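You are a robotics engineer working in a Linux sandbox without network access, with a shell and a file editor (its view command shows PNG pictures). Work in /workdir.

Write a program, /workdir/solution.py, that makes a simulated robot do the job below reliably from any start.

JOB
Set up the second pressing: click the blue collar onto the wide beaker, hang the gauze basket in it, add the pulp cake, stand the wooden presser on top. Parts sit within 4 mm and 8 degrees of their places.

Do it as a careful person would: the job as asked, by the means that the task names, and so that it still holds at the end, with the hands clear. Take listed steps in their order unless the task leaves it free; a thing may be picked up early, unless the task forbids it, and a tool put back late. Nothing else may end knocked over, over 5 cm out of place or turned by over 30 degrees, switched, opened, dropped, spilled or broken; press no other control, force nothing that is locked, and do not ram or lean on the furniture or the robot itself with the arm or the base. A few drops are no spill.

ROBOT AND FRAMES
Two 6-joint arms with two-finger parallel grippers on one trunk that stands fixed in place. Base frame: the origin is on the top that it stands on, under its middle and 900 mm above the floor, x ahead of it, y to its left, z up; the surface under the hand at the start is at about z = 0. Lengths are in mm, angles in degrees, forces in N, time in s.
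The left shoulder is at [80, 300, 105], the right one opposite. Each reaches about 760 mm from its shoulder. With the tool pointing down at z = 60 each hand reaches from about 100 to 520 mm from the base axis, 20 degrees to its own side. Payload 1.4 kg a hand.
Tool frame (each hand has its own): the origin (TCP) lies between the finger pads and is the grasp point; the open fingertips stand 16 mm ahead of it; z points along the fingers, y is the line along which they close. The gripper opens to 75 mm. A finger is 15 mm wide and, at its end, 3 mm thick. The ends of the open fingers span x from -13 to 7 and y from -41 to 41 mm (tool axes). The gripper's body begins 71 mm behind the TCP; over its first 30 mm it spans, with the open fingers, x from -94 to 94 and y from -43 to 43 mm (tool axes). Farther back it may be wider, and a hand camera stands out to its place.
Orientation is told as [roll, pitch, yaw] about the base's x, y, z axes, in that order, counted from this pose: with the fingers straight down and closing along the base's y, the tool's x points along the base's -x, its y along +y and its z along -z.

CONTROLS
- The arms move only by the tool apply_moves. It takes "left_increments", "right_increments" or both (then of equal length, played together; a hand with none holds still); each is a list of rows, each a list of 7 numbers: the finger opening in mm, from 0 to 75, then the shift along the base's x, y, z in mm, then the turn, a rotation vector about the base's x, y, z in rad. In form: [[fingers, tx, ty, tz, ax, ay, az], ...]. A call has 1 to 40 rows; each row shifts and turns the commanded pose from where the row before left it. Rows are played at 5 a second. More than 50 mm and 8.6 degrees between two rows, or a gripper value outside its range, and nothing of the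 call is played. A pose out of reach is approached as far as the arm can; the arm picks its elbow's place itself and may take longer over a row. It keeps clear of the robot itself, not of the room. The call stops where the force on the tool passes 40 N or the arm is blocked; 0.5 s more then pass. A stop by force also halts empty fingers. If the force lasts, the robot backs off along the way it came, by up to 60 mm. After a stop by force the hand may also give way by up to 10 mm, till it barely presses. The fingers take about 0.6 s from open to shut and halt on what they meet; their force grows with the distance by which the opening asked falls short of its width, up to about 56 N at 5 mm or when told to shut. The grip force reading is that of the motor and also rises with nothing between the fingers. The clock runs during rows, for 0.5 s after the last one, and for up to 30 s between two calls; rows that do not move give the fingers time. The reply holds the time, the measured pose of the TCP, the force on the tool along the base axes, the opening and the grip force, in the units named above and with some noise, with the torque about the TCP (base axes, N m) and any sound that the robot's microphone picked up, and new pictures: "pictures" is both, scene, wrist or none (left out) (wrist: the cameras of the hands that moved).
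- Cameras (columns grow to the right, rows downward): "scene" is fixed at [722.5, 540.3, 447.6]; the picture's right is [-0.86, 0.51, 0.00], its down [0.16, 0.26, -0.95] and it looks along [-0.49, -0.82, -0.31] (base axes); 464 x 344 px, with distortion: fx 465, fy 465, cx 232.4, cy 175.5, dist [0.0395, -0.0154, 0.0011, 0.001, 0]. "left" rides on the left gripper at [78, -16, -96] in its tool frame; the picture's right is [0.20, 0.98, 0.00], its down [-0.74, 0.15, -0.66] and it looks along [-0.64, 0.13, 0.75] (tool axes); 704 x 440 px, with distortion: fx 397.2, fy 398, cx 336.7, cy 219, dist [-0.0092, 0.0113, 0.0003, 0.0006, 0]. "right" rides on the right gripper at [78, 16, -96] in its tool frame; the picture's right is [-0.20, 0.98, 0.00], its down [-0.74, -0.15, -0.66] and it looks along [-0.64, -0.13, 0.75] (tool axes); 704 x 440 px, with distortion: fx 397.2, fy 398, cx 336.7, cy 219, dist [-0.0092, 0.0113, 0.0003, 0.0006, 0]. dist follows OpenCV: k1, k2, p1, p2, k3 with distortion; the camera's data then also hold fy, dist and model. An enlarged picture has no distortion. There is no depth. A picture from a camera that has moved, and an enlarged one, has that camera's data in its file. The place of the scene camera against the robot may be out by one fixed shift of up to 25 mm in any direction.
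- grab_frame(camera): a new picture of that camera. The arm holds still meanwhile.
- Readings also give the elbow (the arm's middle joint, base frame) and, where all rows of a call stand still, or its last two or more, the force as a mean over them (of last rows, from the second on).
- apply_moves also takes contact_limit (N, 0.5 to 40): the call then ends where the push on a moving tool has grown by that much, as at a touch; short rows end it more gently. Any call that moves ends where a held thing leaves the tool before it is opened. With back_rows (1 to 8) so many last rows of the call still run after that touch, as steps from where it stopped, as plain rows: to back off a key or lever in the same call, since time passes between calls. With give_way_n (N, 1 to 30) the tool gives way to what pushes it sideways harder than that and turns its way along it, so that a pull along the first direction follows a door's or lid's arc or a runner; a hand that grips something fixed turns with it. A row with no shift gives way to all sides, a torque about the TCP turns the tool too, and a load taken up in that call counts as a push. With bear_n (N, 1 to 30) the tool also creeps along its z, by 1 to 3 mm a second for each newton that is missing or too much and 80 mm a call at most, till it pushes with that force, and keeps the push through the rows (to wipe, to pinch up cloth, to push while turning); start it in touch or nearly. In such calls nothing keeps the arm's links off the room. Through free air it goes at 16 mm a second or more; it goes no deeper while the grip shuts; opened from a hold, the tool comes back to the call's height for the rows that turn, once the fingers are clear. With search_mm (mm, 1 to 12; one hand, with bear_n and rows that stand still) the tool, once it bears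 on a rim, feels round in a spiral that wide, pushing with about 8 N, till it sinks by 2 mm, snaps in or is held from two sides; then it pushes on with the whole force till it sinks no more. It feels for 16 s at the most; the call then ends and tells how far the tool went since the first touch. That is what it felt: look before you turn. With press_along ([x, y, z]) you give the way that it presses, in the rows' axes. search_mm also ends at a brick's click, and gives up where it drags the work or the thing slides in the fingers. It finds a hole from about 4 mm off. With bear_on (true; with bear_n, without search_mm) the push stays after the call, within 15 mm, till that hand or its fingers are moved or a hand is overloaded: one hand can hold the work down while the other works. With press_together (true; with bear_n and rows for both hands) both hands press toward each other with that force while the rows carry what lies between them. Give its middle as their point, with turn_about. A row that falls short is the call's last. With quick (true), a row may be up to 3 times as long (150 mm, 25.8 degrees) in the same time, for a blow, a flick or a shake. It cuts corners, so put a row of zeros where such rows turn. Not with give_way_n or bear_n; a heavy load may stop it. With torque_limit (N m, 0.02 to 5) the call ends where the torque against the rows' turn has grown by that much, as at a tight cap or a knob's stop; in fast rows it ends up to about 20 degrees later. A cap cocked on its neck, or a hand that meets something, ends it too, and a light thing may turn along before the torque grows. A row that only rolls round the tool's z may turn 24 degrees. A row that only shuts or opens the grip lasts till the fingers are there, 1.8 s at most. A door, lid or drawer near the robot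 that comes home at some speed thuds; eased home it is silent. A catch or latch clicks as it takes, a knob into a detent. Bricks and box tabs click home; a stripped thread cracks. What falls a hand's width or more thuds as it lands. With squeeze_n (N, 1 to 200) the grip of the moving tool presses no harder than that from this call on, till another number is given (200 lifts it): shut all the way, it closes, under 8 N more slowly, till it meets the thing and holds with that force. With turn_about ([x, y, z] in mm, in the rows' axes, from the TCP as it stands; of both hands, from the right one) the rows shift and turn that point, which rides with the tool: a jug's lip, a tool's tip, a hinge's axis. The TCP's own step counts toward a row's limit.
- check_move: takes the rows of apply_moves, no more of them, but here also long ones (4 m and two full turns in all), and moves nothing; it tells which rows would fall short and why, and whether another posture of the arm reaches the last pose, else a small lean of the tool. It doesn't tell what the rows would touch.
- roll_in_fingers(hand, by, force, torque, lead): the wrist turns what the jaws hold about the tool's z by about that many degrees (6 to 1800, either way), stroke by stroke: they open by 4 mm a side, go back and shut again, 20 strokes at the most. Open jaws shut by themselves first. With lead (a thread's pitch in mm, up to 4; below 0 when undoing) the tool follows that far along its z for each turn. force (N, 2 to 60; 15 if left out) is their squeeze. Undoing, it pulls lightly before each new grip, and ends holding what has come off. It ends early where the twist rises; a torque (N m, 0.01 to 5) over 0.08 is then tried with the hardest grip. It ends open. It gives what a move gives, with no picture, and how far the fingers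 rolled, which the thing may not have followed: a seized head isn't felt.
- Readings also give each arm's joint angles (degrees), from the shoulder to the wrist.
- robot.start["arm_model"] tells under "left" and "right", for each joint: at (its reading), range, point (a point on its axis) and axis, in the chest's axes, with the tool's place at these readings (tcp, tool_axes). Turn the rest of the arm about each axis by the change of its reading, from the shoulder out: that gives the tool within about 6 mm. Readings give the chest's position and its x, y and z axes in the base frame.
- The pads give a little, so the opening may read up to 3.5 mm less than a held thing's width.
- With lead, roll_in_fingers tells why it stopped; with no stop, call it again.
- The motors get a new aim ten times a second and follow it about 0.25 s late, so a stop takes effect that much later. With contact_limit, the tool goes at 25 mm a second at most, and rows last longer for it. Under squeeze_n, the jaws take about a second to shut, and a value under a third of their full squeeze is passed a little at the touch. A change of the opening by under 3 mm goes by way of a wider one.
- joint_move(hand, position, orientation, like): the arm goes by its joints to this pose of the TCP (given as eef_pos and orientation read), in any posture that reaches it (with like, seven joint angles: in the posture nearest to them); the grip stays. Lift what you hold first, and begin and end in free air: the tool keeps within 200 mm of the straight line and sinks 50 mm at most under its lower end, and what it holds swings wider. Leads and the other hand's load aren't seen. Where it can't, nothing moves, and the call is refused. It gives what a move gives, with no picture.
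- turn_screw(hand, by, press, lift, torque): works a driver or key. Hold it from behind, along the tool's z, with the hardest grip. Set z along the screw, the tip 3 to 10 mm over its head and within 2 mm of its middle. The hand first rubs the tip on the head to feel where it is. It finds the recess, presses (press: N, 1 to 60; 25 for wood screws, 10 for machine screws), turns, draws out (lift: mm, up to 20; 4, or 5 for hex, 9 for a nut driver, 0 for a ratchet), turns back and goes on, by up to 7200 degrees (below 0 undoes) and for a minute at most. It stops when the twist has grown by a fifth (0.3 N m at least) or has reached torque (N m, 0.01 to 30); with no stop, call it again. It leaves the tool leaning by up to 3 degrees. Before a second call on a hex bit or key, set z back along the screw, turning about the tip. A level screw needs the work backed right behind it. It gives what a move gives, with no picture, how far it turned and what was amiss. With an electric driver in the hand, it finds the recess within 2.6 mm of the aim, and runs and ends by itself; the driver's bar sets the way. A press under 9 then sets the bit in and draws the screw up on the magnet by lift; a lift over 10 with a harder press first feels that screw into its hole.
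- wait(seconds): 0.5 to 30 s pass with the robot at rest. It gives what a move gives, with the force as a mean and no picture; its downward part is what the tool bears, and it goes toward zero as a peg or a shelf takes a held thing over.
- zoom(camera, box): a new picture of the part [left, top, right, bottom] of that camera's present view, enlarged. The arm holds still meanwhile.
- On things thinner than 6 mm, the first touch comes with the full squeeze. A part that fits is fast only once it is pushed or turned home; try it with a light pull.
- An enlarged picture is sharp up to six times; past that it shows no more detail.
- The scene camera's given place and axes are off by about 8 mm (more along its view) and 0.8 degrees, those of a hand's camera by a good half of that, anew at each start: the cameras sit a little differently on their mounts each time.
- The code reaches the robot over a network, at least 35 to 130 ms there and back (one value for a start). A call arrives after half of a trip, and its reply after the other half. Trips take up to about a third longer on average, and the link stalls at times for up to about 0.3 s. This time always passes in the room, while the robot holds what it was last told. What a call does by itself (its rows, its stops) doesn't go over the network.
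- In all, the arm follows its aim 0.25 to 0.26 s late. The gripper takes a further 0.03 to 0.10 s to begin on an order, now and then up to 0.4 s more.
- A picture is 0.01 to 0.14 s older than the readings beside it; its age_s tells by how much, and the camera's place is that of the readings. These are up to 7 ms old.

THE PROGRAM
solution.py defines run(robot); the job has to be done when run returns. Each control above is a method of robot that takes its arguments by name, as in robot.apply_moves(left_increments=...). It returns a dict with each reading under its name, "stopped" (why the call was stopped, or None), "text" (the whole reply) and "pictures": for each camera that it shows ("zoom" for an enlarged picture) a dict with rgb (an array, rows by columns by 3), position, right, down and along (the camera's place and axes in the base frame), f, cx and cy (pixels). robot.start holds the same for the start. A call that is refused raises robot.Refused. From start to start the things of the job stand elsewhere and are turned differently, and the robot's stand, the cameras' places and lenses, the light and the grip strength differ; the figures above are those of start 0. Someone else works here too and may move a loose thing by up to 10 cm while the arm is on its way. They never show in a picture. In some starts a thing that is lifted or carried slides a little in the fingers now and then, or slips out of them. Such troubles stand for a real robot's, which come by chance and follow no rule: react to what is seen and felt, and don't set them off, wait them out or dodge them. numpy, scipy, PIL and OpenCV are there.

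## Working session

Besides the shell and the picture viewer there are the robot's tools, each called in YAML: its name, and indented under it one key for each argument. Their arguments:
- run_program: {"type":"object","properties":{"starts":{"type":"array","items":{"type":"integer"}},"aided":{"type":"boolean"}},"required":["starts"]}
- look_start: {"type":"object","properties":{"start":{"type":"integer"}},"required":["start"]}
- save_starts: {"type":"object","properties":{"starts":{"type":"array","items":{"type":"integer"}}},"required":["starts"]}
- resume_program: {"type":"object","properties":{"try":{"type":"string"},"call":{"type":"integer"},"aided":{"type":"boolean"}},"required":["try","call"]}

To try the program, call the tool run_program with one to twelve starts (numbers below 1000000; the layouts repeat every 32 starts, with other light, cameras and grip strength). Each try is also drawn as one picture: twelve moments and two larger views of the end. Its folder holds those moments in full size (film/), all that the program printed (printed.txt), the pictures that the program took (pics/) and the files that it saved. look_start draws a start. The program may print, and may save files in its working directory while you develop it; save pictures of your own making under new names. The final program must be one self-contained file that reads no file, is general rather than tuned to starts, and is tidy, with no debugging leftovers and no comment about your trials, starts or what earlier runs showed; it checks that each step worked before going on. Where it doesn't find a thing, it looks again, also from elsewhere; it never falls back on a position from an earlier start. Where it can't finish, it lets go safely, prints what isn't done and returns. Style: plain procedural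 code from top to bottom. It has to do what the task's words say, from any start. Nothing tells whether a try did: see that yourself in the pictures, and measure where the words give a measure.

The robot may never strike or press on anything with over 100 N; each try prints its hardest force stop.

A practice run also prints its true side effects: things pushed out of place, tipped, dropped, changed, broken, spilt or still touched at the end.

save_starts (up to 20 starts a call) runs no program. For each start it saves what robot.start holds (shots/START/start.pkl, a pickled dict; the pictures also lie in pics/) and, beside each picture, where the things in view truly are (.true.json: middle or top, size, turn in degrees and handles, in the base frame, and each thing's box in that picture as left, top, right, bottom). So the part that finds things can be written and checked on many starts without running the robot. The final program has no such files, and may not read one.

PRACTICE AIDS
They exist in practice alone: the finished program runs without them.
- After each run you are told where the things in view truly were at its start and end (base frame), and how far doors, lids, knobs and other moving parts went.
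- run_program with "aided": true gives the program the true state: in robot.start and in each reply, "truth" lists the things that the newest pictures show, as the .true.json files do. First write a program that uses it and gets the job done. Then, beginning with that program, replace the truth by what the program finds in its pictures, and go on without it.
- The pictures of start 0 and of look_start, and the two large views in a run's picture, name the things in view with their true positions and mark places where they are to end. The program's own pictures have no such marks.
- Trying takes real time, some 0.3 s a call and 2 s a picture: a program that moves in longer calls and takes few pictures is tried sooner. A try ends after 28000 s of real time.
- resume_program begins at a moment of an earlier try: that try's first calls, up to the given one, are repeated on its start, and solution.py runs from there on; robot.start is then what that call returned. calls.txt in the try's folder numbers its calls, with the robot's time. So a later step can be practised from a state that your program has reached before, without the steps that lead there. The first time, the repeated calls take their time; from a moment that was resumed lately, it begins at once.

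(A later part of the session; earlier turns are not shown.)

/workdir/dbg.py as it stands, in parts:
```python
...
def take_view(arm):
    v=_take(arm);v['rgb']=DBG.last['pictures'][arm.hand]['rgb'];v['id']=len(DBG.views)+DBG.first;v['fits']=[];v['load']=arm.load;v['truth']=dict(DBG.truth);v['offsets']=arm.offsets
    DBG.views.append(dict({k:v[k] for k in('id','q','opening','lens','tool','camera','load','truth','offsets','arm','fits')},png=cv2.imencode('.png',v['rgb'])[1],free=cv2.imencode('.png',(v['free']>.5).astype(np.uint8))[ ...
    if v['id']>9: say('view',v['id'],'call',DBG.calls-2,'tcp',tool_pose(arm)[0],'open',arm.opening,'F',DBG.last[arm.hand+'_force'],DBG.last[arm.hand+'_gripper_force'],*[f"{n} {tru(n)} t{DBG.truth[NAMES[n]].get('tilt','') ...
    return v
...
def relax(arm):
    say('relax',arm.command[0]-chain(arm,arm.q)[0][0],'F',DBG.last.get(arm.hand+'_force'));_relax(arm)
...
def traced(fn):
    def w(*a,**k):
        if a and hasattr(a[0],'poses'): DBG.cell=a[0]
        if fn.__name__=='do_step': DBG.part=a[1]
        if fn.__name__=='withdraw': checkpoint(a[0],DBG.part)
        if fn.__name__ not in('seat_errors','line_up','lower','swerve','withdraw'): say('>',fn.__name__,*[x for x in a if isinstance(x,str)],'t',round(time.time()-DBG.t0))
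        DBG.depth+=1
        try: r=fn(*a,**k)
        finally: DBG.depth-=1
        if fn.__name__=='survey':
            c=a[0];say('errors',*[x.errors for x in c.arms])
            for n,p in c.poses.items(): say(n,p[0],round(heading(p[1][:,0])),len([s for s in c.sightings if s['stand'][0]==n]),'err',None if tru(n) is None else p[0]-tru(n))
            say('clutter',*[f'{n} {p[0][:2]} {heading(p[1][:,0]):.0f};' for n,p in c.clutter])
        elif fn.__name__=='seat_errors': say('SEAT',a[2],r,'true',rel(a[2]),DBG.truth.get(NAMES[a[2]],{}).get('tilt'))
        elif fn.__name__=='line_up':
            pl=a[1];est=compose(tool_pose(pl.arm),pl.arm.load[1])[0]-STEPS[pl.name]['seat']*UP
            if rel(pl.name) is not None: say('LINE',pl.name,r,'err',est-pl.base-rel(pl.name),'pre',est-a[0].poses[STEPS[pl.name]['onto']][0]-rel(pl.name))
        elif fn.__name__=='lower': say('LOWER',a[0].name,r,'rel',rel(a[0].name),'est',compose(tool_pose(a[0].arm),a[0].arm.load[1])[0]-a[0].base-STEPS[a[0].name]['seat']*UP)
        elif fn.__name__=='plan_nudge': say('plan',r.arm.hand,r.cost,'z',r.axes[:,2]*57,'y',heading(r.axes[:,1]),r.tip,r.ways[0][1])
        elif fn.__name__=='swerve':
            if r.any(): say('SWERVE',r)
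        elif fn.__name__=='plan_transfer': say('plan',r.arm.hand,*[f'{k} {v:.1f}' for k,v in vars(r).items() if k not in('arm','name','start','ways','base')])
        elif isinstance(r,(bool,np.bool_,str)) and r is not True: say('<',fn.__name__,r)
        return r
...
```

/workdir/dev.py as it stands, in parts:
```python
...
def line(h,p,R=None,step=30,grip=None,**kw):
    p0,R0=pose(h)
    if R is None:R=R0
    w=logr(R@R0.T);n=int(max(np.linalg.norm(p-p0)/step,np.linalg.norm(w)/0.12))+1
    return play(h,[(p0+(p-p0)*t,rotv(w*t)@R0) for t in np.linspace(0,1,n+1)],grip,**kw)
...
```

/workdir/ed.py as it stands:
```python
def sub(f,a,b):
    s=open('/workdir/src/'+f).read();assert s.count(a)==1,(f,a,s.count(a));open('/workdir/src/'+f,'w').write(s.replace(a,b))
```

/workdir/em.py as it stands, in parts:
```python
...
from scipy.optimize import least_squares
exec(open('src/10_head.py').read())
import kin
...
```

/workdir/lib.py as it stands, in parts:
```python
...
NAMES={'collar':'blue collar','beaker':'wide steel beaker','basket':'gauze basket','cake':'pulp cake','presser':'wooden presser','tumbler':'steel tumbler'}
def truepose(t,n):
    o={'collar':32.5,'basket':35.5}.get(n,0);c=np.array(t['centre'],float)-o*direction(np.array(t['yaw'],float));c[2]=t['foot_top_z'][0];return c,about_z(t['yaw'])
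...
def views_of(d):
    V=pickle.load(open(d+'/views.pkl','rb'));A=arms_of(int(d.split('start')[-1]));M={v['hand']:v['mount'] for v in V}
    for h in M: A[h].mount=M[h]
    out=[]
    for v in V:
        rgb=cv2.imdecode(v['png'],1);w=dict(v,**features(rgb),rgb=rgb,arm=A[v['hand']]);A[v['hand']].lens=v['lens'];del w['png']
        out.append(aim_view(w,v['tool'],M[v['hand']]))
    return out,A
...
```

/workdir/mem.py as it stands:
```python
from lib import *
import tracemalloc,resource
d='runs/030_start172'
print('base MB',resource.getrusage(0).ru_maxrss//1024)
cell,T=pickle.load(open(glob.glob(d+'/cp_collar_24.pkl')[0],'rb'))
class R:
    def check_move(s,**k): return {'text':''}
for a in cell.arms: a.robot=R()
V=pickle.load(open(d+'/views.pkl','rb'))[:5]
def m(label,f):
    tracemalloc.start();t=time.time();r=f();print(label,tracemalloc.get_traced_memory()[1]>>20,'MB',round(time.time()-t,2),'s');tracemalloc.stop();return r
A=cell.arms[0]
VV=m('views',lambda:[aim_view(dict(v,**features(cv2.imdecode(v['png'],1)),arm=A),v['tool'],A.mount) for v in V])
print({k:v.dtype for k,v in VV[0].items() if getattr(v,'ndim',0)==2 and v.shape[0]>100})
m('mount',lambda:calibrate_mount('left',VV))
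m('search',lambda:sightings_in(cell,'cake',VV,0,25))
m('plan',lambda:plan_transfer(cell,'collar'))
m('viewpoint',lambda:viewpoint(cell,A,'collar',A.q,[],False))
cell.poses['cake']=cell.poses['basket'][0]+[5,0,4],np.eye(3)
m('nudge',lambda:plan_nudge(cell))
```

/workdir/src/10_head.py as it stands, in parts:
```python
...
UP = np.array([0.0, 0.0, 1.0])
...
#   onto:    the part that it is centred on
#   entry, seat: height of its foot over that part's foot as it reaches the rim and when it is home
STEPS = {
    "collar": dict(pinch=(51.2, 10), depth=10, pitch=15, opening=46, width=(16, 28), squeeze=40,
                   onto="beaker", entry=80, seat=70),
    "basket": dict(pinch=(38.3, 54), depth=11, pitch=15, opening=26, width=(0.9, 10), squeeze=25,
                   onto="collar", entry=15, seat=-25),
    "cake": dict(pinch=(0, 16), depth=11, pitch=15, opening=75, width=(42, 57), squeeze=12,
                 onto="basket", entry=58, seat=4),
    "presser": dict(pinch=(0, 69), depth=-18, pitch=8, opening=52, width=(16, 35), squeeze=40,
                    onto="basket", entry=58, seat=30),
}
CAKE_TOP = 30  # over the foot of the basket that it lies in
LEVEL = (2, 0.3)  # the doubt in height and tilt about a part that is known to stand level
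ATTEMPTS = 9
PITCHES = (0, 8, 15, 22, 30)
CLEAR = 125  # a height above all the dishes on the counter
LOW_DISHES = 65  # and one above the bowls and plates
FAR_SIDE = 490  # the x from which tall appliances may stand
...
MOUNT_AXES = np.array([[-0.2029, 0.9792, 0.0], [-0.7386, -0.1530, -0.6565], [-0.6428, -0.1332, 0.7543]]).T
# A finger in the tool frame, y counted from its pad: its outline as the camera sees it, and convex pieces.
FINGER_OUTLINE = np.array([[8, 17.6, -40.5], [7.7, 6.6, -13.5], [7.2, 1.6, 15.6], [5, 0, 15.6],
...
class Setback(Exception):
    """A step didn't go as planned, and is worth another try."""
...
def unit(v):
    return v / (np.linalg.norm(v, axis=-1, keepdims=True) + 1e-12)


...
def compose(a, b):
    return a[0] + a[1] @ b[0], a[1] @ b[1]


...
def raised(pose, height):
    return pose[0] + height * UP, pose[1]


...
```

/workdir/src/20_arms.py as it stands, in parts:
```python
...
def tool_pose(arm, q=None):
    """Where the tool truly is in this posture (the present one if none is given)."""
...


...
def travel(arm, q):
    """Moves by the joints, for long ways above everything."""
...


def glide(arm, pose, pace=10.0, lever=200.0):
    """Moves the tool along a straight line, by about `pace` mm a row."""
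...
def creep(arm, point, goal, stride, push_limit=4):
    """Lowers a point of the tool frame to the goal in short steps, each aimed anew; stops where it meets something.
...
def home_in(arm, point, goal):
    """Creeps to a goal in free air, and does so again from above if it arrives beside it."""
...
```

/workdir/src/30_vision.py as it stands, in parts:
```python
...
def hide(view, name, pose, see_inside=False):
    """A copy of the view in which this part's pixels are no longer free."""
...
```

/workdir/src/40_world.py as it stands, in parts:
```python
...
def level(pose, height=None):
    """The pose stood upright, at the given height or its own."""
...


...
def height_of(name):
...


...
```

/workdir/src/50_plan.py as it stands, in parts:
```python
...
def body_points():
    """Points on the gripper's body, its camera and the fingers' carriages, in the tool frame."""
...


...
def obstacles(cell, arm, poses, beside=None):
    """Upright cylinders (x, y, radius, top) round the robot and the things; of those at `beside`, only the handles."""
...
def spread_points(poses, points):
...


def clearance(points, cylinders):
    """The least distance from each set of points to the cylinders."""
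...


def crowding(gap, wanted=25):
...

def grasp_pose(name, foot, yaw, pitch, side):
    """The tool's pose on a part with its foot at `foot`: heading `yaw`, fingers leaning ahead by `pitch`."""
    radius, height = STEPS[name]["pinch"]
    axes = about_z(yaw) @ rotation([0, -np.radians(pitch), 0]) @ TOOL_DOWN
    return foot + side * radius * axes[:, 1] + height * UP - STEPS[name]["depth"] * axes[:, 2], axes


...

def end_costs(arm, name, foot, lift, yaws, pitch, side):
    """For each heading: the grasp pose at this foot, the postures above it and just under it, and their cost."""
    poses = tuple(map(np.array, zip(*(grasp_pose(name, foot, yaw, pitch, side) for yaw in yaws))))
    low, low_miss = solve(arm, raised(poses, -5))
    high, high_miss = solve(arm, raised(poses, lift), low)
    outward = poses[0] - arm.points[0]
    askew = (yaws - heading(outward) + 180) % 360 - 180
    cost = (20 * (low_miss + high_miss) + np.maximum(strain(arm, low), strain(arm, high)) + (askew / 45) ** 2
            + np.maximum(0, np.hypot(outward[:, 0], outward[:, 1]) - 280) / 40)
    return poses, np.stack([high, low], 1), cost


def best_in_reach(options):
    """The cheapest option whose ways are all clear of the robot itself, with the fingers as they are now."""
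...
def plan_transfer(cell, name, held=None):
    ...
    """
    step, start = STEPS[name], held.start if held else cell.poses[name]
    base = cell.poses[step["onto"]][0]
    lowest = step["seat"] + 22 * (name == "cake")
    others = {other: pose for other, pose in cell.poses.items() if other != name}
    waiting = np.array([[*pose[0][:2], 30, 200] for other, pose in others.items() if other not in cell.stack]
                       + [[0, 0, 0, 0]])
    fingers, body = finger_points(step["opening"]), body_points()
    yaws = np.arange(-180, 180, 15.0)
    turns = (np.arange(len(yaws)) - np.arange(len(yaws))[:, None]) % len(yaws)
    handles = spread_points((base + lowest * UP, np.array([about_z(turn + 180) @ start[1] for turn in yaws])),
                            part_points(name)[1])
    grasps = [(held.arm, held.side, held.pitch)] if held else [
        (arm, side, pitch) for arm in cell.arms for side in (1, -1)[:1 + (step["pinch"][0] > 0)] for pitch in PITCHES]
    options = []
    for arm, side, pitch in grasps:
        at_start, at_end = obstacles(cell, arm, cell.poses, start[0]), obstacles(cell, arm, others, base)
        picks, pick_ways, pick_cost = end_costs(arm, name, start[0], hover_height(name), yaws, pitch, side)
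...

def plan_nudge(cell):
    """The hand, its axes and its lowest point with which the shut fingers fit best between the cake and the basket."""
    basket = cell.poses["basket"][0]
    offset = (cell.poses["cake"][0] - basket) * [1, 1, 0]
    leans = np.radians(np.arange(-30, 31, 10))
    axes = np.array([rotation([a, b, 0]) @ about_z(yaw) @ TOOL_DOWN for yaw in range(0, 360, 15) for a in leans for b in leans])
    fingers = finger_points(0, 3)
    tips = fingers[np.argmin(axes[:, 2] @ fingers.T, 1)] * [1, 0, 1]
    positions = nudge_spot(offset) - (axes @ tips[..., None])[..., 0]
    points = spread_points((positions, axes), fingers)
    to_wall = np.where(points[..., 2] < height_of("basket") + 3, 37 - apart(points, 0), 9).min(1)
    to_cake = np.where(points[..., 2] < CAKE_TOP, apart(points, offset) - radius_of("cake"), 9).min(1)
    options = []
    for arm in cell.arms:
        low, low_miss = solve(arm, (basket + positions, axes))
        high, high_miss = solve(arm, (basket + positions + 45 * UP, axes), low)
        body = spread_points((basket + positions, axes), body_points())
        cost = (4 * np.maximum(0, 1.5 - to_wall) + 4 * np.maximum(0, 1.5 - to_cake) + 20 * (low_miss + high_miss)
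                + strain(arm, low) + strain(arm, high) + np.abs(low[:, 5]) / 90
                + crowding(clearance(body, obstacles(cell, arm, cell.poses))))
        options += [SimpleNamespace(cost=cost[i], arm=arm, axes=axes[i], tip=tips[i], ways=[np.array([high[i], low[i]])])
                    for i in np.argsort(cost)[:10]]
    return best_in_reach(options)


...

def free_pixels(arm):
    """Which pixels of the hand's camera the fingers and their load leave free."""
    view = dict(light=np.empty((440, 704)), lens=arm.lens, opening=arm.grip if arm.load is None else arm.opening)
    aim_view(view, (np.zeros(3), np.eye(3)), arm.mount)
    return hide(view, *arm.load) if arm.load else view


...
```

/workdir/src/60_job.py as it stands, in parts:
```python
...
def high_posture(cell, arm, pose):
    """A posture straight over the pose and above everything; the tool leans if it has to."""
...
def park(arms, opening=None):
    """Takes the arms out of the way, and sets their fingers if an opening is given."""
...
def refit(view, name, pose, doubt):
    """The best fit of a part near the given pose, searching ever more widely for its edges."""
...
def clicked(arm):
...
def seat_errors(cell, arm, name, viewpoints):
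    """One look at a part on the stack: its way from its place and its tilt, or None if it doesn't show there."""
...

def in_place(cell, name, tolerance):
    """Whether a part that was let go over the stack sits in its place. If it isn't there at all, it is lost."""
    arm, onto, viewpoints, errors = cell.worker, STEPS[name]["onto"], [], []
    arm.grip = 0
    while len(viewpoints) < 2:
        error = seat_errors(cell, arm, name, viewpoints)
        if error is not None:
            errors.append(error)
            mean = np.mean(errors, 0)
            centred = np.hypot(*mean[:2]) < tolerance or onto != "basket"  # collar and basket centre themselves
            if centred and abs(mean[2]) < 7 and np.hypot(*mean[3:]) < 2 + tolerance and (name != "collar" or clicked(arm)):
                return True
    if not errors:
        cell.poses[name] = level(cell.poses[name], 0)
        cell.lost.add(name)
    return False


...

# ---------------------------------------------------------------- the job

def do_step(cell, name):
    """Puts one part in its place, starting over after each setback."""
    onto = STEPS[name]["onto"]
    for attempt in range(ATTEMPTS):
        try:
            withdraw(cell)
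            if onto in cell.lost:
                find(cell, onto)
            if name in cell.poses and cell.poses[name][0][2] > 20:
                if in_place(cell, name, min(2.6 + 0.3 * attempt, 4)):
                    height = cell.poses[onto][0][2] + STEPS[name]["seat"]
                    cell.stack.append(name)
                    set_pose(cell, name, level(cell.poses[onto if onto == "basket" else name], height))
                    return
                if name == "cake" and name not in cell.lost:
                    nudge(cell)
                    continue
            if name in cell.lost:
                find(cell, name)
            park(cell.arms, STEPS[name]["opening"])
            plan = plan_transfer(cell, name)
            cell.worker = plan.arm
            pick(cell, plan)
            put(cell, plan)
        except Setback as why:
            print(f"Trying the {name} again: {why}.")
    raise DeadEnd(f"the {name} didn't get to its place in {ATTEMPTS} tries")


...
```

```bash
cd /workdir && grep -v "^$" runs/033_start164/printed.txt | grep -v "^ *fit\|^ *view" | sed 's/  */ /g; s/\[ /[/g' | cut -c1-130 | head -100
```

```text
> in_place cake t 464
 W 182 tip [-55.6 32.6 92.4] rel [9. 3.8 0. ] basket [227. -34.8 45. ] F [-2.1, -5.4, -3.4]
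 W 183 tip [-56.3 32.9 92. ] rel [9. 3.8 0. ] basket [227. -34.8 45. ] F [-0.5, -3.3, -2.5]
 SEAT cake [6.6 3.2 0. 0. 0. ] true [9. 3.8 0. ] 0
 W 184 tip [56.6 17.6 132.7] rel [9. 3.8 0. ] basket [227. -34.8 45. ] F [-3.6, -2.5, -2.9]
 W 185 tip [56.5 17.9 132.9] rel [9. 3.8 0. ] basket [227. -34.8 45. ] F [-3.9, -0.6, -2.9]
 SEAT cake [8. 4.4 0. 0. -0. ] true [9. 3.8 0. ] 0
< in_place False
 W 186 tip [8.8 5.1 82.4] rel [9. 3.8 0. ] basket [227. -34.8 45. ] F [2.1, 3.3, 2.1]
 W 187 tip [7.8 2.6 72.1] rel [9. 3.8 0. ] basket [227. -34.8 45. ] F [2.4, 3.3, 1.9]
 W 188 tip [8. 2.5 71.7] rel [9. 3.8 0. ] basket [227. -34.8 45. ] F [2.5, 2.8, 1.0]
 W 189 tip [7.4 2.4 68.2] rel [9. 3.8 0. ] basket [227. -34.8 45. ] F [0.9, 3.6, 2.1]
 W 190 tip [8.2 2.1 64.3] rel [9. 3.8 0. ] basket [227. -34.8 45. ] F [1.5, 4.0, 1.7]
 W 191 tip [9.1 2.5 59.5] rel [9. 3.8 0. ] basket [227. -34.8 45. ] F [0.8, 3.7, 2.4]
 W 192 tip [8.7 0.9 53.3] rel [9. 3.8 0. ] basket [227. -34.8 45. ] F [1.4, 3.4, 0.8]
 W 193 tip [9.7 1.8 50.8] rel [9. 3.8 0. ] basket [227. -34.8 45. ] F [1.1, -0.3, 2.3]
 W 194 tip [8.9 2. 46.4] rel [9. 3.8 0. ] basket [227. -34.8 45. ] F [1.2, 0.4, 2.2]
 W 195 tip [9. 2.2 42.8] rel [9. 3.8 0. ] basket [227. -34.8 45. ] F [1.0, 0.0, 1.7]
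 W 196 tip [8.3 1. 37.9] rel [9. 3.8 0. ] basket [227. -34.8 45. ] F [1.5, 0.2, 1.8]
 W 197 tip [8.7 1.6 35.8] rel [9. 3.8 0. ] basket [227. -34.8 45. ] F [0.5, -0.3, 2.3]
 W 198 tip [9.2 2.5 33. ] rel [9. 3.8 0. ] basket [227. -34.8 45. ] F [0.7, -0.2, 0.6]
 W 199 tip [9.1 1.2 31. ] rel [9. 3.8 0. ] basket [227. -34.8 45. ] F [2.6, 3.5, 2.4]
 W 200 tip [8.6 1.5 30.7] rel [9. 3.8 0. ] basket [227. -34.8 45. ] F [0.8, 1.1, 6.2]
 W 201 tip [8.8 1.8 30.7] rel [9. 3.8 0. ] basket [227. -34.8 45. ] F [0.7, 0.0, 8.3]
creep [-0.1 0.1 -15.7]
way [-8. -4.4 0. ] cmd [-0.7 -0.6 -17.4]
 W 202 tip [8.2 2.1 30.5] rel [9. 3.8 0. ] basket [227. -34.8 45. ] F [2.4, 2.6, 5.9]
way [-7.4 -4.6 0. ] cmd [-3.3 -2.5 -7.4]
 W 203 tip [7.9 2.1 30.6] rel [9. 3.8 0. ] basket [227. -34.8 45. ] F [3.0, 2.8, 5.0]
way [-7. -4.7 0. ] cmd [-6.3 -4.9 -7.7]
 W 204 tip [7.6 2.3 30.9] rel [9. 3.8 0. ] basket [227. -34.8 45. ] F [3.4, 1.9, 3.6]
way [-6.7 -4.8 -0. ] cmd [-9.4 -7.4 -8.2]
 W 205 tip [5.7 1.6 30.6] rel [8. 3.8 0. ] basket [227. -34.8 45. ] F [4.2, 2.9, 4.0]
way [-4.9 -4.1 -0. ] cmd [-10.7 -9.1 -8.1]
 W 206 tip [4. 0.4 30.6] rel [7. 2.8 0. ] basket [227. -34.8 45. ] F [3.6, 2.4, 3.9]
way [-3.1 -2.9 -0. ] cmd [-12.2 -10.4 -8.3]
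 W 207 tip [0.5 -1.1 31.3] rel [4. 0.8 0. ] basket [227. -34.8 45. ] F [3.6, 2.8, 3.0]
relax [-11.8 -11.5 -9.1] F [3.6, 2.8, 3.0]
 W 208 tip [1.6 -1.1 31. ] rel [4. 0.8 0. ] basket [227. -34.8 45. ] F [-0.5, 0.0, -0.2]
 W 209 tip [1.1 -1. 71.5] rel [4. 0.8 0. ] basket [227. -34.8 45. ] F [-0.7, -1.1, -3.0]
 W 210 tip [1.2 -0.8 79.7] rel [4. 0.8 0. ] basket [227. -34.8 45. ] F [-1.5, -3.3, -3.1]
> in_place cake t 520
 W 211 tip [-29.5 35.6 114.1] rel [4. 0.8 0. ] basket [227. -34.8 45. ] F [-2.1, -2.3, -2.6]
 W 212 tip [-29.6 35.6 114.6] rel [4. 0.8 0. ] basket [227. -34.8 45. ] F [-1.9, -3.0, -3.2]
 SEAT cake [2.7 2.7 0. -0. 0. ] true [4. 0.8 0. ] 0
 W 213 tip [55.1 38.3 168. ] rel [4. 0.8 0. ] basket [227. -34.8 45. ] F [-4.3, -1.3, -4.2]
 W 214 tip [54.8 38.4 167.6] rel [4. 0.8 0. ] basket [227. -34.8 45. ] F [-3.8, -2.5, -3.5]
 SEAT cake [2.4 0.6 -1. 0. 0. ] true [4. 0.8 0. ] 0
< in_place False
 W 215 tip [2.4 0.3 83.5] rel [4. 0.8 0. ] basket [227. -34.8 45. ] F [1.8, 2.5, 3.0]
 W 216 tip [3.2 -2. 70.2] rel [4. 0.8 0. ] basket [227. -34.8 45. ] F [2.9, 2.8, 1.7]
 W 217 tip [4. -1.4 70.3] rel [4. 0.8 0. ] basket [227. -34.8 45. ] F [2.5, 2.9, 2.5]
 W 218 tip [2.3 -1.4 66.8] rel [4. 0.8 0. ] basket [227. -34.8 45. ] F [2.0, 3.5, 1.3]
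 W 219 tip [3. -1.8 61.5] rel [4. 0.8 0. ] basket [227. -34.8 45. ] F [1.4, 3.8, 2.1]
 W 220 tip [3. -1.9 56.7] rel [4. 0.8 0. ] basket [227. -34.8 45. ] F [-0.1, 0.8, 1.0]
 W 221 tip [3.4 -1.2 52.7] rel [4. 0.8 0. ] basket [227. -34.8 45. ] F [-0.7, 0.9, 2.3]
 W 222 tip [3.3 -2. 47.8] rel [4. 0.8 0. ] basket [227. -34.8 45. ] F [0.0, 0.5, 1.5]
 W 223 tip [3.8 -0.4 44.6] rel [4. 0.8 0. ] basket [227. -34.8 45. ] F [0.0, 0.6, 1.3]
 W 224 tip [4.3 -0.9 42. ] rel [4. 0.8 0. ] basket [227. -34.8 45. ] F [2.1, 2.2, 2.0]
 W 225 tip [2.3 -1.9 36.8] rel [4. 0.8 0. ] basket [227. -34.8 45. ] F [2.5, 2.5, 0.6]
 W 226 tip [2.2 -2.6 35. ] rel [4. 0.8 0. ] basket [227. -34.8 45. ] F [-0.4, 0.2, 3.3]
 W 227 tip [2.7 -2.5 42.8] rel [4. 0.8 0. ] basket [227. -34.8 45. ] F [-3.0, -4.3, -1.9]
 W 228 tip [3.8 -0.7 42. ] rel [4. 0.8 0. ] basket [227. -34.8 45. ] F [-0.2, -0.3, 2.2]
 W 229 tip [3.4 -1.2 39.2] rel [4. 0.8 0. ] basket [227. -34.8 45. ] F [1.3, 3.7, 2.1]
 W 230 tip [3. -1.9 35.8] rel [4. 0.8 0. ] basket [227. -34.8 45. ] F [2.1, 2.7, 1.6]
 W 231 tip [3.7 -0.8 32. ] rel [4. 0.8 0. ] basket [227. -34.8 45. ] F [0.2, 0.3, 1.3]
 W 232 tip [3.6 -0.9 31.1] rel [4. 0.8 0. ] basket [227. -34.8 45. ] F [0.5, 3.2, 2.9]
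 W 233 tip [3.6 -1. 30.4] rel [4. 0.8 0. ] basket [227. -34.8 45. ] F [1.1, 3.2, 3.3]
creep [-0.5 -0.5 -15. ]
way [-8.4 5.4 0. ] cmd [1.4 -5.2 -5. ]
 W 234 tip [3.5 -0.4 30.8] rel [4. 0.8 0. ] basket [227. -34.8 45. ] F [2.8, 1.9, 4.6]
way [-8.4 4.9 -0. ] cmd [-6. -0.9 -5.5]
 W 235 tip [1.8 1.2 30.9] rel [2. 2.8 0. ] basket [227. -34.8 45. ] F [4.1, 0.1, 2.7]
way [-6.6 3.3 -0. ] cmd [-7.6 -0.4 -5.6]
 W 236 tip [-1.6 3.2 30.9] rel [-1. 4.8 0. ] basket [227. -34.8 45. ] F [2.7, 1.7, 3.3]
way [-3.2 1.2 -0. ] cmd [-7.6 -0.5 -5.6]
 W 237 tip [-4.9 5.7 30.9] rel [-4. 5.8 0. ] basket [227. -34.8 45. ] F [2.9, 2.0, 3.1]
way [0.1 -1.3 -0. ] cmd [-7.4 -1.7 -5.6]
 W 238 tip [-5.2 5.8 30.9] rel [-4. 5.8 0. ] basket [227. -34.8 45. ] F [0.8, 2.5, 3.4]
way [0.4 -1.3 -0. ] cmd [-1.7 -6. -5.6]
 W 239 tip [-5.2 5.1 30.5] rel [-4. 5.8 0. ] basket [227. -34.8 45. ] F [1.2, 4.2, 4.3]
relax [-1.2 -6.8 -5.2] F [1.2, 4.2, 4.3]
 W 240 tip [-3.9 5.2 31.1] rel [-4. 5.8 0. ] basket [227. -34.8 45. ] F [-1.2, -1.6, 0.4]
 W 241 tip [-4.7 4.3 71.8] rel [-4. 5.8 0. ] basket [227. -34.8 45. ] F [0.4, -1.7, -3.1]
 W 242 tip [-4.2 5.1 80.3] rel [-4. 5.8 0. ] basket [227. -34.8 45. ] F [-1.1, -3.1, -2.3]
> in_place cake t 581
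 W 243 tip [-7.9 35.2 120.5] rel [-4. 5.8 0. ] basket [227. -34.8 45. ] F [-3.7, -2.6, -3.4]
 W 244 tip [-7.8 35.7 120.6] rel [-4. 5.8 0. ] basket [227. -34.8 45. ] F [-3.7, -3.0, -2.4]
 SEAT cake None true [-4. 5.8 0. ] 0
 W 245 tip [20. 50.6 100.2] rel [-4. 5.8 0. ] basket [227. -34.8 45. ] F [-4.6, -3.6, -2.2]
 W 246 tip [20.2 51.1 100.2] rel [-4. 5.8 0. ] basket [227. -34.8 45. ] F [-5.2, -1.8, -1.9]
 SEAT cake [-4.2 6.4 -0.8 0. 0. ] true [-4. 5.8 0. ] 0
< in_place False
 W 247 tip [-4.6 4.7 81.9] rel [-4. 5.8 0. ] basket [227. -34.8 45. ] F [2.3, 3.5, 2.8]
 W 248 tip [-6.7 2.8 71.9] rel [-4. 5.8 0. ] basket [227. -34.8 45. ] F [2.2, 3.3, 2.3]
 W 249 tip [-5.6 2.7 72. ] rel [-4. 5.8 0. ] basket [227. -34.8 45. ] F [2.4, 3.3, 0.9]
 W 250 tip [-3.3 4.6 68.3] rel [-4. 5.8 0. ] basket [227. -34.8 45. ] F [0.7, 1.1, 1.5]
 W 251 tip [-3.7 4.4 62.5] rel [-4. 5.8 0. ] basket [227. -34.8 45. ] F [-0.1, 0.8, 2.0]
 W 252 tip [-3. 4.5 59.1] rel [-4. 5.8 0. ] basket [227. -34.8 45. ] F [-1.1, -0.5, 1.8]
 W 253 tip [-3.1 4.3 52.9] rel [-4. 5.8 0. ] basket [227. -34.8 45. ] F [0.0, 0.8, 2.2]
```

```bash
cd /workdir && cat > pw.py <<'E'
import glob,re,sys,numpy as np
np.set_printoptions(precision=1,suppress=True)
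def vec(s): return np.array([float(x) for x in re.findall(r'-?\d+\.?\d*',s)])
for d in sorted(sum([glob.glob('runs/%s_*'%r) for r in sys.argv[1:]],[])):
    try: L=[l for l in open(d+'/printed.txt') if l.startswith('END')]
    except: continue
    if not L or 'None' in L[0]: print(d,L);continue
    c,b,k,p=[vec(x)[:2] for x in re.findall(r'\[(.*?)\]',L[0])]
    n=np.linalg.norm
    print(d[5:],'col-bk %.1f  bas-col %.1f bas-bk %.1f | cake-bas %.1f cake-bk %.1f | pr-bas %.1f pr-cake %.1f pr-bk %.1f'%(n(c),n(b),n(b+c),n(k),n(k+b+c),n(p),n(p-k),n(p+b+c)))
E
python3 pw.py 028 029 030
```

```text
028_start128 col-bk 0.2  bas-col 1.3 bas-bk 1.1 | cake-bas 0.4 cake-bk 1.0 | pr-bas 1.2 pr-cake 1.4 pr-bk 2.2
028_start139 col-bk 0.2  bas-col 2.0 bas-bk 1.9 | cake-bas 100.9 cake-bk 99.0 | pr-bas 136.7 pr-cake 178.6 pr-bk 136.4
028_start146 col-bk 0.6  bas-col 149.9 bas-bk 149.3 | cake-bas 203.4 cake-bk 166.3 | pr-bas 241.4 pr-cake 120.4 pr-bk 120.8
028_start147 col-bk 0.8  bas-col 0.9 bas-bk 1.6 | cake-bas 2.3 cake-bk 2.1 | pr-bas 1.8 pr-cake 2.0 pr-bk 3.0
028_start149 col-bk 0.6  bas-col 233.2 bas-bk 232.6 | cake-bas 323.0 cake-bk 177.3 | pr-bas 337.0 pr-cake 114.4 pr-bk 120.9
028_start152 col-bk 0.5  bas-col 1.0 bas-bk 1.5 | cake-bas 140.1 cake-bk 139.4 | pr-bas 119.6 pr-cake 252.5 pr-bk 120.8
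028_start158 col-bk 0.2  bas-col 1.1 bas-bk 1.0 | cake-bas 0.6 cake-bk 1.4 | pr-bas 1.7 pr-cake 2.2 pr-bk 2.1
028_start41 col-bk 0.7  bas-col 2.3 bas-bk 1.9 | cake-bas 1.3 cake-bk 0.9 | pr-bas 0.4 pr-cake 1.4 pr-bk 2.2
029_start139 col-bk 0.8  bas-col 0.8 bas-bk 1.6 | cake-bas 0.7 cake-bk 1.9 | pr-bas 2.0 pr-cake 2.2 pr-bk 3.5
029_start146 col-bk 0.7  bas-col 1.0 bas-bk 1.7 | cake-bas 0.7 cake-bk 2.0 | pr-bas 0.6 pr-cake 1.0 pr-bk 2.2
runs/029_start149 []
029_start152 col-bk 0.5  bas-col 0.8 bas-bk 1.3 | cake-bas 2.1 cake-bk 1.0 | pr-bas 1.0 pr-cake 2.0 pr-bk 1.0
029_start162 col-bk 0.1  bas-col 1.1 bas-bk 1.0 | cake-bas 0.8 cake-bk 1.4 | pr-bas 1.0 pr-cake 1.4 pr-bk 0.0
029_start163 col-bk 0.0  bas-col 0.7 bas-bk 0.7 | cake-bas 0.7 cake-bk 0.0 | pr-bas 2.0 pr-cake 2.0 pr-bk 2.0
runs/029_start164 []
runs/029_start172 []
029_start173 col-bk 0.7  bas-col 0.5 bas-bk 0.9 | cake-bas 2.8 cake-bk 2.0 | pr-bas 2.2 pr-cake 1.4 pr-bk 1.4
runs/029_start175 []
029_start176 col-bk 0.5  bas-col 1.3 bas-bk 0.9 | cake-bas 0.7 cake-bk 1.0 | pr-bas 1.6 pr-cake 1.0 pr-bk 1.4
runs/029_start182 []
030_start149 col-bk 0.6  bas-col 1.4 bas-bk 1.8 | cake-bas 1.5 cake-bk 1.3 | pr-bas 0.8 pr-cake 2.2 pr-bk 2.1
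030_start164 col-bk 0.8  bas-col 1.8 bas-bk 1.0 | cake-bas 2.2 cake-bk 3.2 | pr-bas 1.6 pr-cake 2.2 pr-bk 2.2
030_start172 col-bk 0.4  bas-col 1.2 bas-bk 1.6 | cake-bas 1.6 cake-bk 2.2 | pr-bas 0.6 pr-cake 1.4 pr-bk 2.1
030_start175 col-bk 0.6  bas-col 1.7 bas-bk 1.2 | cake-bas 2.3 cake-bk 1.3 | pr-bas 1.0 pr-cake 2.0 pr-bk 1.5
030_start182 col-bk 0.1  bas-col 1.8 bas-bk 1.7 | cake-bas 1.4 cake-bk 3.1 | pr-bas 1.6 pr-cake 1.0 pr-bk 3.0
030_start186 col-bk 0.5  bas-col 1.7 bas-bk 1.5 | cake-bas 0.5 cake-bk 2.0 | pr-bas 1.8 pr-cake 1.4 pr-bk 3.2
030_start188 col-bk 0.3  bas-col 1.0 bas-bk 1.3 | cake-bas 1.3 cake-bk 0.0 | pr-bas 1.0 pr-cake 2.2 pr-bk 2.2
```

```bash
cd /workdir && cat > t3.py <<'E'
import glob,re,sys,numpy as np
np.set_printoptions(precision=1,suppress=True,linewidth=200)
def vec(s): return np.array([float(x) for x in re.findall(r'-?\d+\.?\d*',s)])
R={}
for d in sorted(sum([glob.glob('runs/%s_*'%r) for r in sys.argv[1:]],[])):
    try: L=open(d+'/printed.txt').read().splitlines()
    except: continue
    plan=None;low=None
    for l in L:
        if re.match(r'\s*plan (left|right) cost',l): plan=l.split()
        if 'LINE' in l: line=vec(l.split('err')[1].split('pre')[0])
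        if 'LOWER' in l and 'rel [' in l: low=vec(l.split('rel')[1].split('est')[0]);est=vec(l.split('est')[1]);p=plan;name=l.split()[1]
        if 'SEAT' in l and low is not None and 'true [' in l:
            t=vec(l.split('true')[1].split(']')[0]);yaw=float(p[p.index('put_yaw')+1]);a=np.radians(yaw);side=float(p[p.index('side')+1])
            hs=1 if p[1]=='left' else -1
            M=np.array([[np.cos(a),np.sin(a)],[-np.sin(a),np.cos(a)]])*np.array([[1],[hs]])
            m=vec(l.split('true')[0].split('[')[1])[:2] if '[' in l.split('true')[0] else t[:2]
            R.setdefault(name,[]).append(np.r_[M@line[:2],M@est[:2],M@low[:2],M@t[:2],side*hs,t[:2],m-t[:2]]);low=None
print('line-err | est at end | true at end | true after release | side | base frame | seat meas err')
for n,v in R.items():
    v=np.array(v);v=v[np.linalg.norm(v[:,6:8],axis=1)<5];print(n,len(v));print('  mean',v.mean(0));print('  sd  ',v.std(0))
    if n=='basket':
        for s in(1,-1): print('  side',s,(v[:,8]==s).sum(),v[v[:,8]==s].mean(0))
E
python3 t3.py 028 029 030
```

```text
line-err | est at end | true at end | true after release | side | base frame | seat meas err
collar 27
  mean [-0.6  0.5 -0.6  0.1  0.   0.  -0.  -0.   0.7 -0.1 -0.1  0.5  0.3]
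  sd   [1.2 0.8 1.2 0.9 0.4 0.4 0.4 0.4 0.7 0.4 0.4 0.9 0.9]
basket 23
  mean [ 0.6  0.6  0.3  0.1 -0.7  0.3 -0.7  0.4  0.7 -0.2 -0.2  0.2  0.2]
  sd   [0.9 0.6 0.7 0.9 0.9 0.8 0.9 0.7 0.8 0.9 1.1 1.6 1.7]
  side 1 19 [ 0.6  0.5  0.3  0.1 -0.8  0.4 -0.7  0.4  1.  -0.2 -0.3  0.1  0.2]
  side -1 4 [ 0.3  0.9  0.1 -0.2 -0.1 -0.  -0.5  0.2 -1.  -0.1  0.3  0.6  0.5]
cake 16
  mean [ 0.   0.5  0.3 -0.3 -0.1 -0.  -0.3 -0.  -0.5  0.1 -0.   0.4  0.2]
  sd   [0.8 0.6 0.6 0.6 0.8 0.9 1.4 1.  0.9 1.  1.5 1.1 1.1]
presser 18
  mean [ 0.5  0.6  0.7 -0.3 -0.6  0.1 -0.8  0.1 -0.1 -0.6  0.1  0.4  0.4]
  sd   [1.4 1.  0.9 0.5 1.4 1.1 0.9 0.8 1.  1.  0.9 1.  0.9]
```

```bash
cd /workdir && cat > t4.py <<'E'
from lib import *
R={'load':[],'free':[]}
for d in sorted(glob.glob('runs/030_*')+glob.glob('runs/029_*')):
    try: V,A=views_of(d)
    except Exception as e: continue
    for v in V:
        T=v['truth']
        if NAMES['basket'] not in T or NAMES['collar'] not in T: continue
        b=truepose(T[NAMES['basket']],'basket');c=truepose(T[NAMES['collar']],'collar');k=truepose(T[NAMES['beaker']],'beaker')
        if abs(b[0][2]-45)>2: continue
        F=[f for f in v['fits'] if f['name']=='basket' and f['support']>.55 and abs(f['pose'][0][2]-45)<6]
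        if not F: continue
        f=F[-1];w=v
        if v['load']: w=hide(v,v['load'][0],compose(v['tool'],v['load'][1]))
        w=hide(w,'basket',f['pose'])
        g=refit(w,'collar',(f['pose'][0]+25*UP,c[1]),(0.5,0.3))
        e=(g['pose'][0]-f['pose'][0])-(k[0]+70*UP-b[0])
        R['load' if v['load'] else 'free'].append(np.r_[g['seen'],g['support'],e,(g['pose'][0]-f['pose'][0])[:2],(k[0]-b[0])[:2]])
    del V
np.set_printoptions(precision=2)
for k,v in R.items():
    v=np.array(v);print(k,len(v),'mean',v.mean(0),'sd',v.std(0),'min',v.min(0)[:2],'corr',np.corrcoef(v[:,5:7].ravel(),v[:,7:9].ravel())[0,1])
E
python3 t4.py
```

```text
load 55 mean [0.2  0.75 0.31 0.21 0.63 0.38 0.46 0.07 0.25] sd [0.05 0.13 0.67 1.09 0.43 0.88 1.77 0.85 1.11] min [0.09 0.55] corr 0.7618090257456583
free 87 mean [0.36 0.81 0.16 0.3  0.86 0.21 0.45 0.05 0.15] sd [0.09 0.12 0.79 0.94 0.5  1.02 1.52 0.84 1.02] min [0.17 0.54] corr 0.7420099533147854
```

```bash
cd /workdir && cp -r src src_old4 && cat > e1.py <<'E'
from ed import sub
import re
s=open('src/50_plan.py').read()
a=s.index('def plan_nudge');b=s.index('def free_pixels')
s=s[:a]+'''def plan_nudge(cell):
    """The hand and its axes with which the shut fingers best reach the top of the cake in the basket."""
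    options = []
    for arm in cell.arms:
        poses, ways, costs = end_costs(arm, "cake", cell.poses["cake"][0] + 15 * UP, 45, 15, 1)
        costs += crowding(clearance(spread_points(poses, body_points()), obstacles(cell, arm, cell.poses)))
        options += [SimpleNamespace(cost=cost, arm=arm, axes=axes, ways=[way])
                    for cost, axes, way in zip(costs, poses[1], ways)]
    return best_in_reach(options)


'''+s[b:]
s=s.replace('def end_costs(arm, name, foot, lift, yaws, pitch, side):','def end_costs(arm, name, foot, lift, pitch, side):').replace(', yaws, pitch, side)',', pitch, side)')
s=s.replace('    yaws = np.arange(-180, 180, 15.0)\n','')
s=re.sub(r'\byaws\b','YAWS',s)
open('src/50_plan.py','w').write(s)
sub('10_head.py','''PITCHES = (0, 8, 15, 22, 30)
''','''PITCHES = (0, 8, 15, 22, 30)
YAWS = np.arange(-180, 180, 15.0)
''')
sub('10_head.py','''# A finger in the tool frame''','''FINGERTIP = np.array([1, 0, 16.3])  # of the shut fingers
# A finger in the tool frame''')
sub('10_head.py','''onto="beaker", entry=80, seat=70),''','''onto="beaker", entry=80, seat=70, off=8),''')
sub('10_head.py','''onto="collar", entry=15, seat=-25),''','''onto="collar", entry=15, seat=-25, off=8),''')
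sub('10_head.py','''entry=58, seat=4),''','''entry=58, seat=4, off=2.2),''')
sub('10_head.py','''entry=58, seat=30),''','''entry=58, seat=30, off=2.6),''')
sub('10_head.py','''as it reaches the rim and when it is home
''','''as it reaches the rim and when it is home
#   off:     how far from the middle it may seem to sit; the collar and the basket centre themselves
''')
s=open('src/60_job.py').read()
a=s.index('def in_place');b=s.index('# ---------------------------------------------------------------- the job')
s=s[:a]+'''def in_place(cell, name, leeway):
    """Whether a part that was let go over the stack sits in its place. If it isn't there at all, it is lost."""
    arm, step, viewpoints, errors = cell.worker, STEPS[name], [], []
    arm.grip = 0
    for margin in (1, 0):  # one look is enough only if it leaves no doubt
        error = seat_errors(cell, arm, name, viewpoints)
        if error is not None:
            errors.append(error)
        if errors:
            mean = np.mean(errors, 0)
            cell.poses[name] = cell.poses[step["onto"]][0] + step["seat"] * UP + mean[:3], cell.poses[name][1]
            if (np.hypot(*mean[:2]) < step["off"] + leeway - margin and abs(mean[2]) < 7
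                    and np.hypot(*mean[3:]) < 4.5 + leeway and (name != "collar" or clicked(arm))):
                return True
    if not errors:
        cell.poses[name] = level(cell.poses[name], 0)
        cell.lost.add(name)
    return False


def nudge(cell):
    """Drags the cake to the middle of the basket, with the tips of the shut fingers on its top."""
    park(cell.arms, 0)
    plan = plan_nudge(cell)
    arm = cell.worker = plan.arm
    offset = (cell.poses["cake"][0] - cell.poses["basket"][0]) * [1, 1, 0]
    above = cell.poses["basket"][0] + offset + (height_of("basket") + 15) * UP - plan.axes @ FINGERTIP, plan.axes
    travel(arm, high_posture(cell, arm, above))
    glide(arm, above)
    fit = refit(take_view(arm), "basket", cell.poses["basket"], LEVEL)
    if fit["support"] < 0.5:
        raise Setback("the basket isn't under the hand")
    top = fit["pose"][0] + offset + CAKE_TOP * UP
    home_in(arm, FINGERTIP, top + 8 * UP)
    creep(arm, FINGERTIP, top - 12 * UP, 3, push_limit=2)
    goal = tool_pose(arm)[0] - offset - 1.5 * unit(offset)  # the cake trails the fingers a little
    for _ in range(8):
        position, axes = tool_pose(arm)
        way = (goal - position) * [1, 1, 0]
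        if np.linalg.norm(way) < 1.2:
            break
        glide(arm, (position + unit(way) * min(np.linalg.norm(way), 4), axes), 4)
    relax(arm)
    glide(arm, raised(tool_pose(arm), 40), 7)


'''+s[b:]
s=s.replace('in_place(cell, name, min(2.6 + 0.3 * attempt, 4))','in_place(cell, name, min(0.3 * attempt, 1.4))')
open('src/60_job.py','w').write(s)
E
python3 e1.py; sed -i "s/,r.tip,r.ways\[0\]\[1\]/,r.ways[0][1]/" dbg.py; grep -n "YAWS" src/50_plan.py; python3 mem.py; ./mk.sh
```

```text
95:    poses = tuple(map(np.array, zip(*(grasp_pose(name, foot, yaw, pitch, side) for yaw in YAWS))))
99:    askew = (YAWS - heading(outward) + 180) % 360 - 180
129:    turns = (np.arange(len(YAWS)) - np.arange(len(YAWS))[:, None]) % len(YAWS)
130:    handles = spread_points((base + lowest * UP, np.array([about_z(turn + 180) @ start[1] for turn in YAWS])),
145:            pick_cost = np.where(YAWS == held.pick_yaw, 0, np.inf)
150:                side=side, pitch=pitch, pick_yaw=YAWS[first], put_yaw=YAWS[last],
base MB 95
views 57 MB 0.27 s
{'light': dtype('float32'), 'blue': dtype('float32'), 'steel': dtype('float32'), 'pulp': dtype('float32'), 'grain': dtype('float32'), 'wood': dtype('float32'), 'red': dtype('float32'), 'free': dtype('float32')}
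mount 6 MB 0.54 s
search 68 MB 7.57 s
plan 0 MB 4.94 s
viewpoint 46 MB 0.36 s
nudge 0 MB 0.58 s
```

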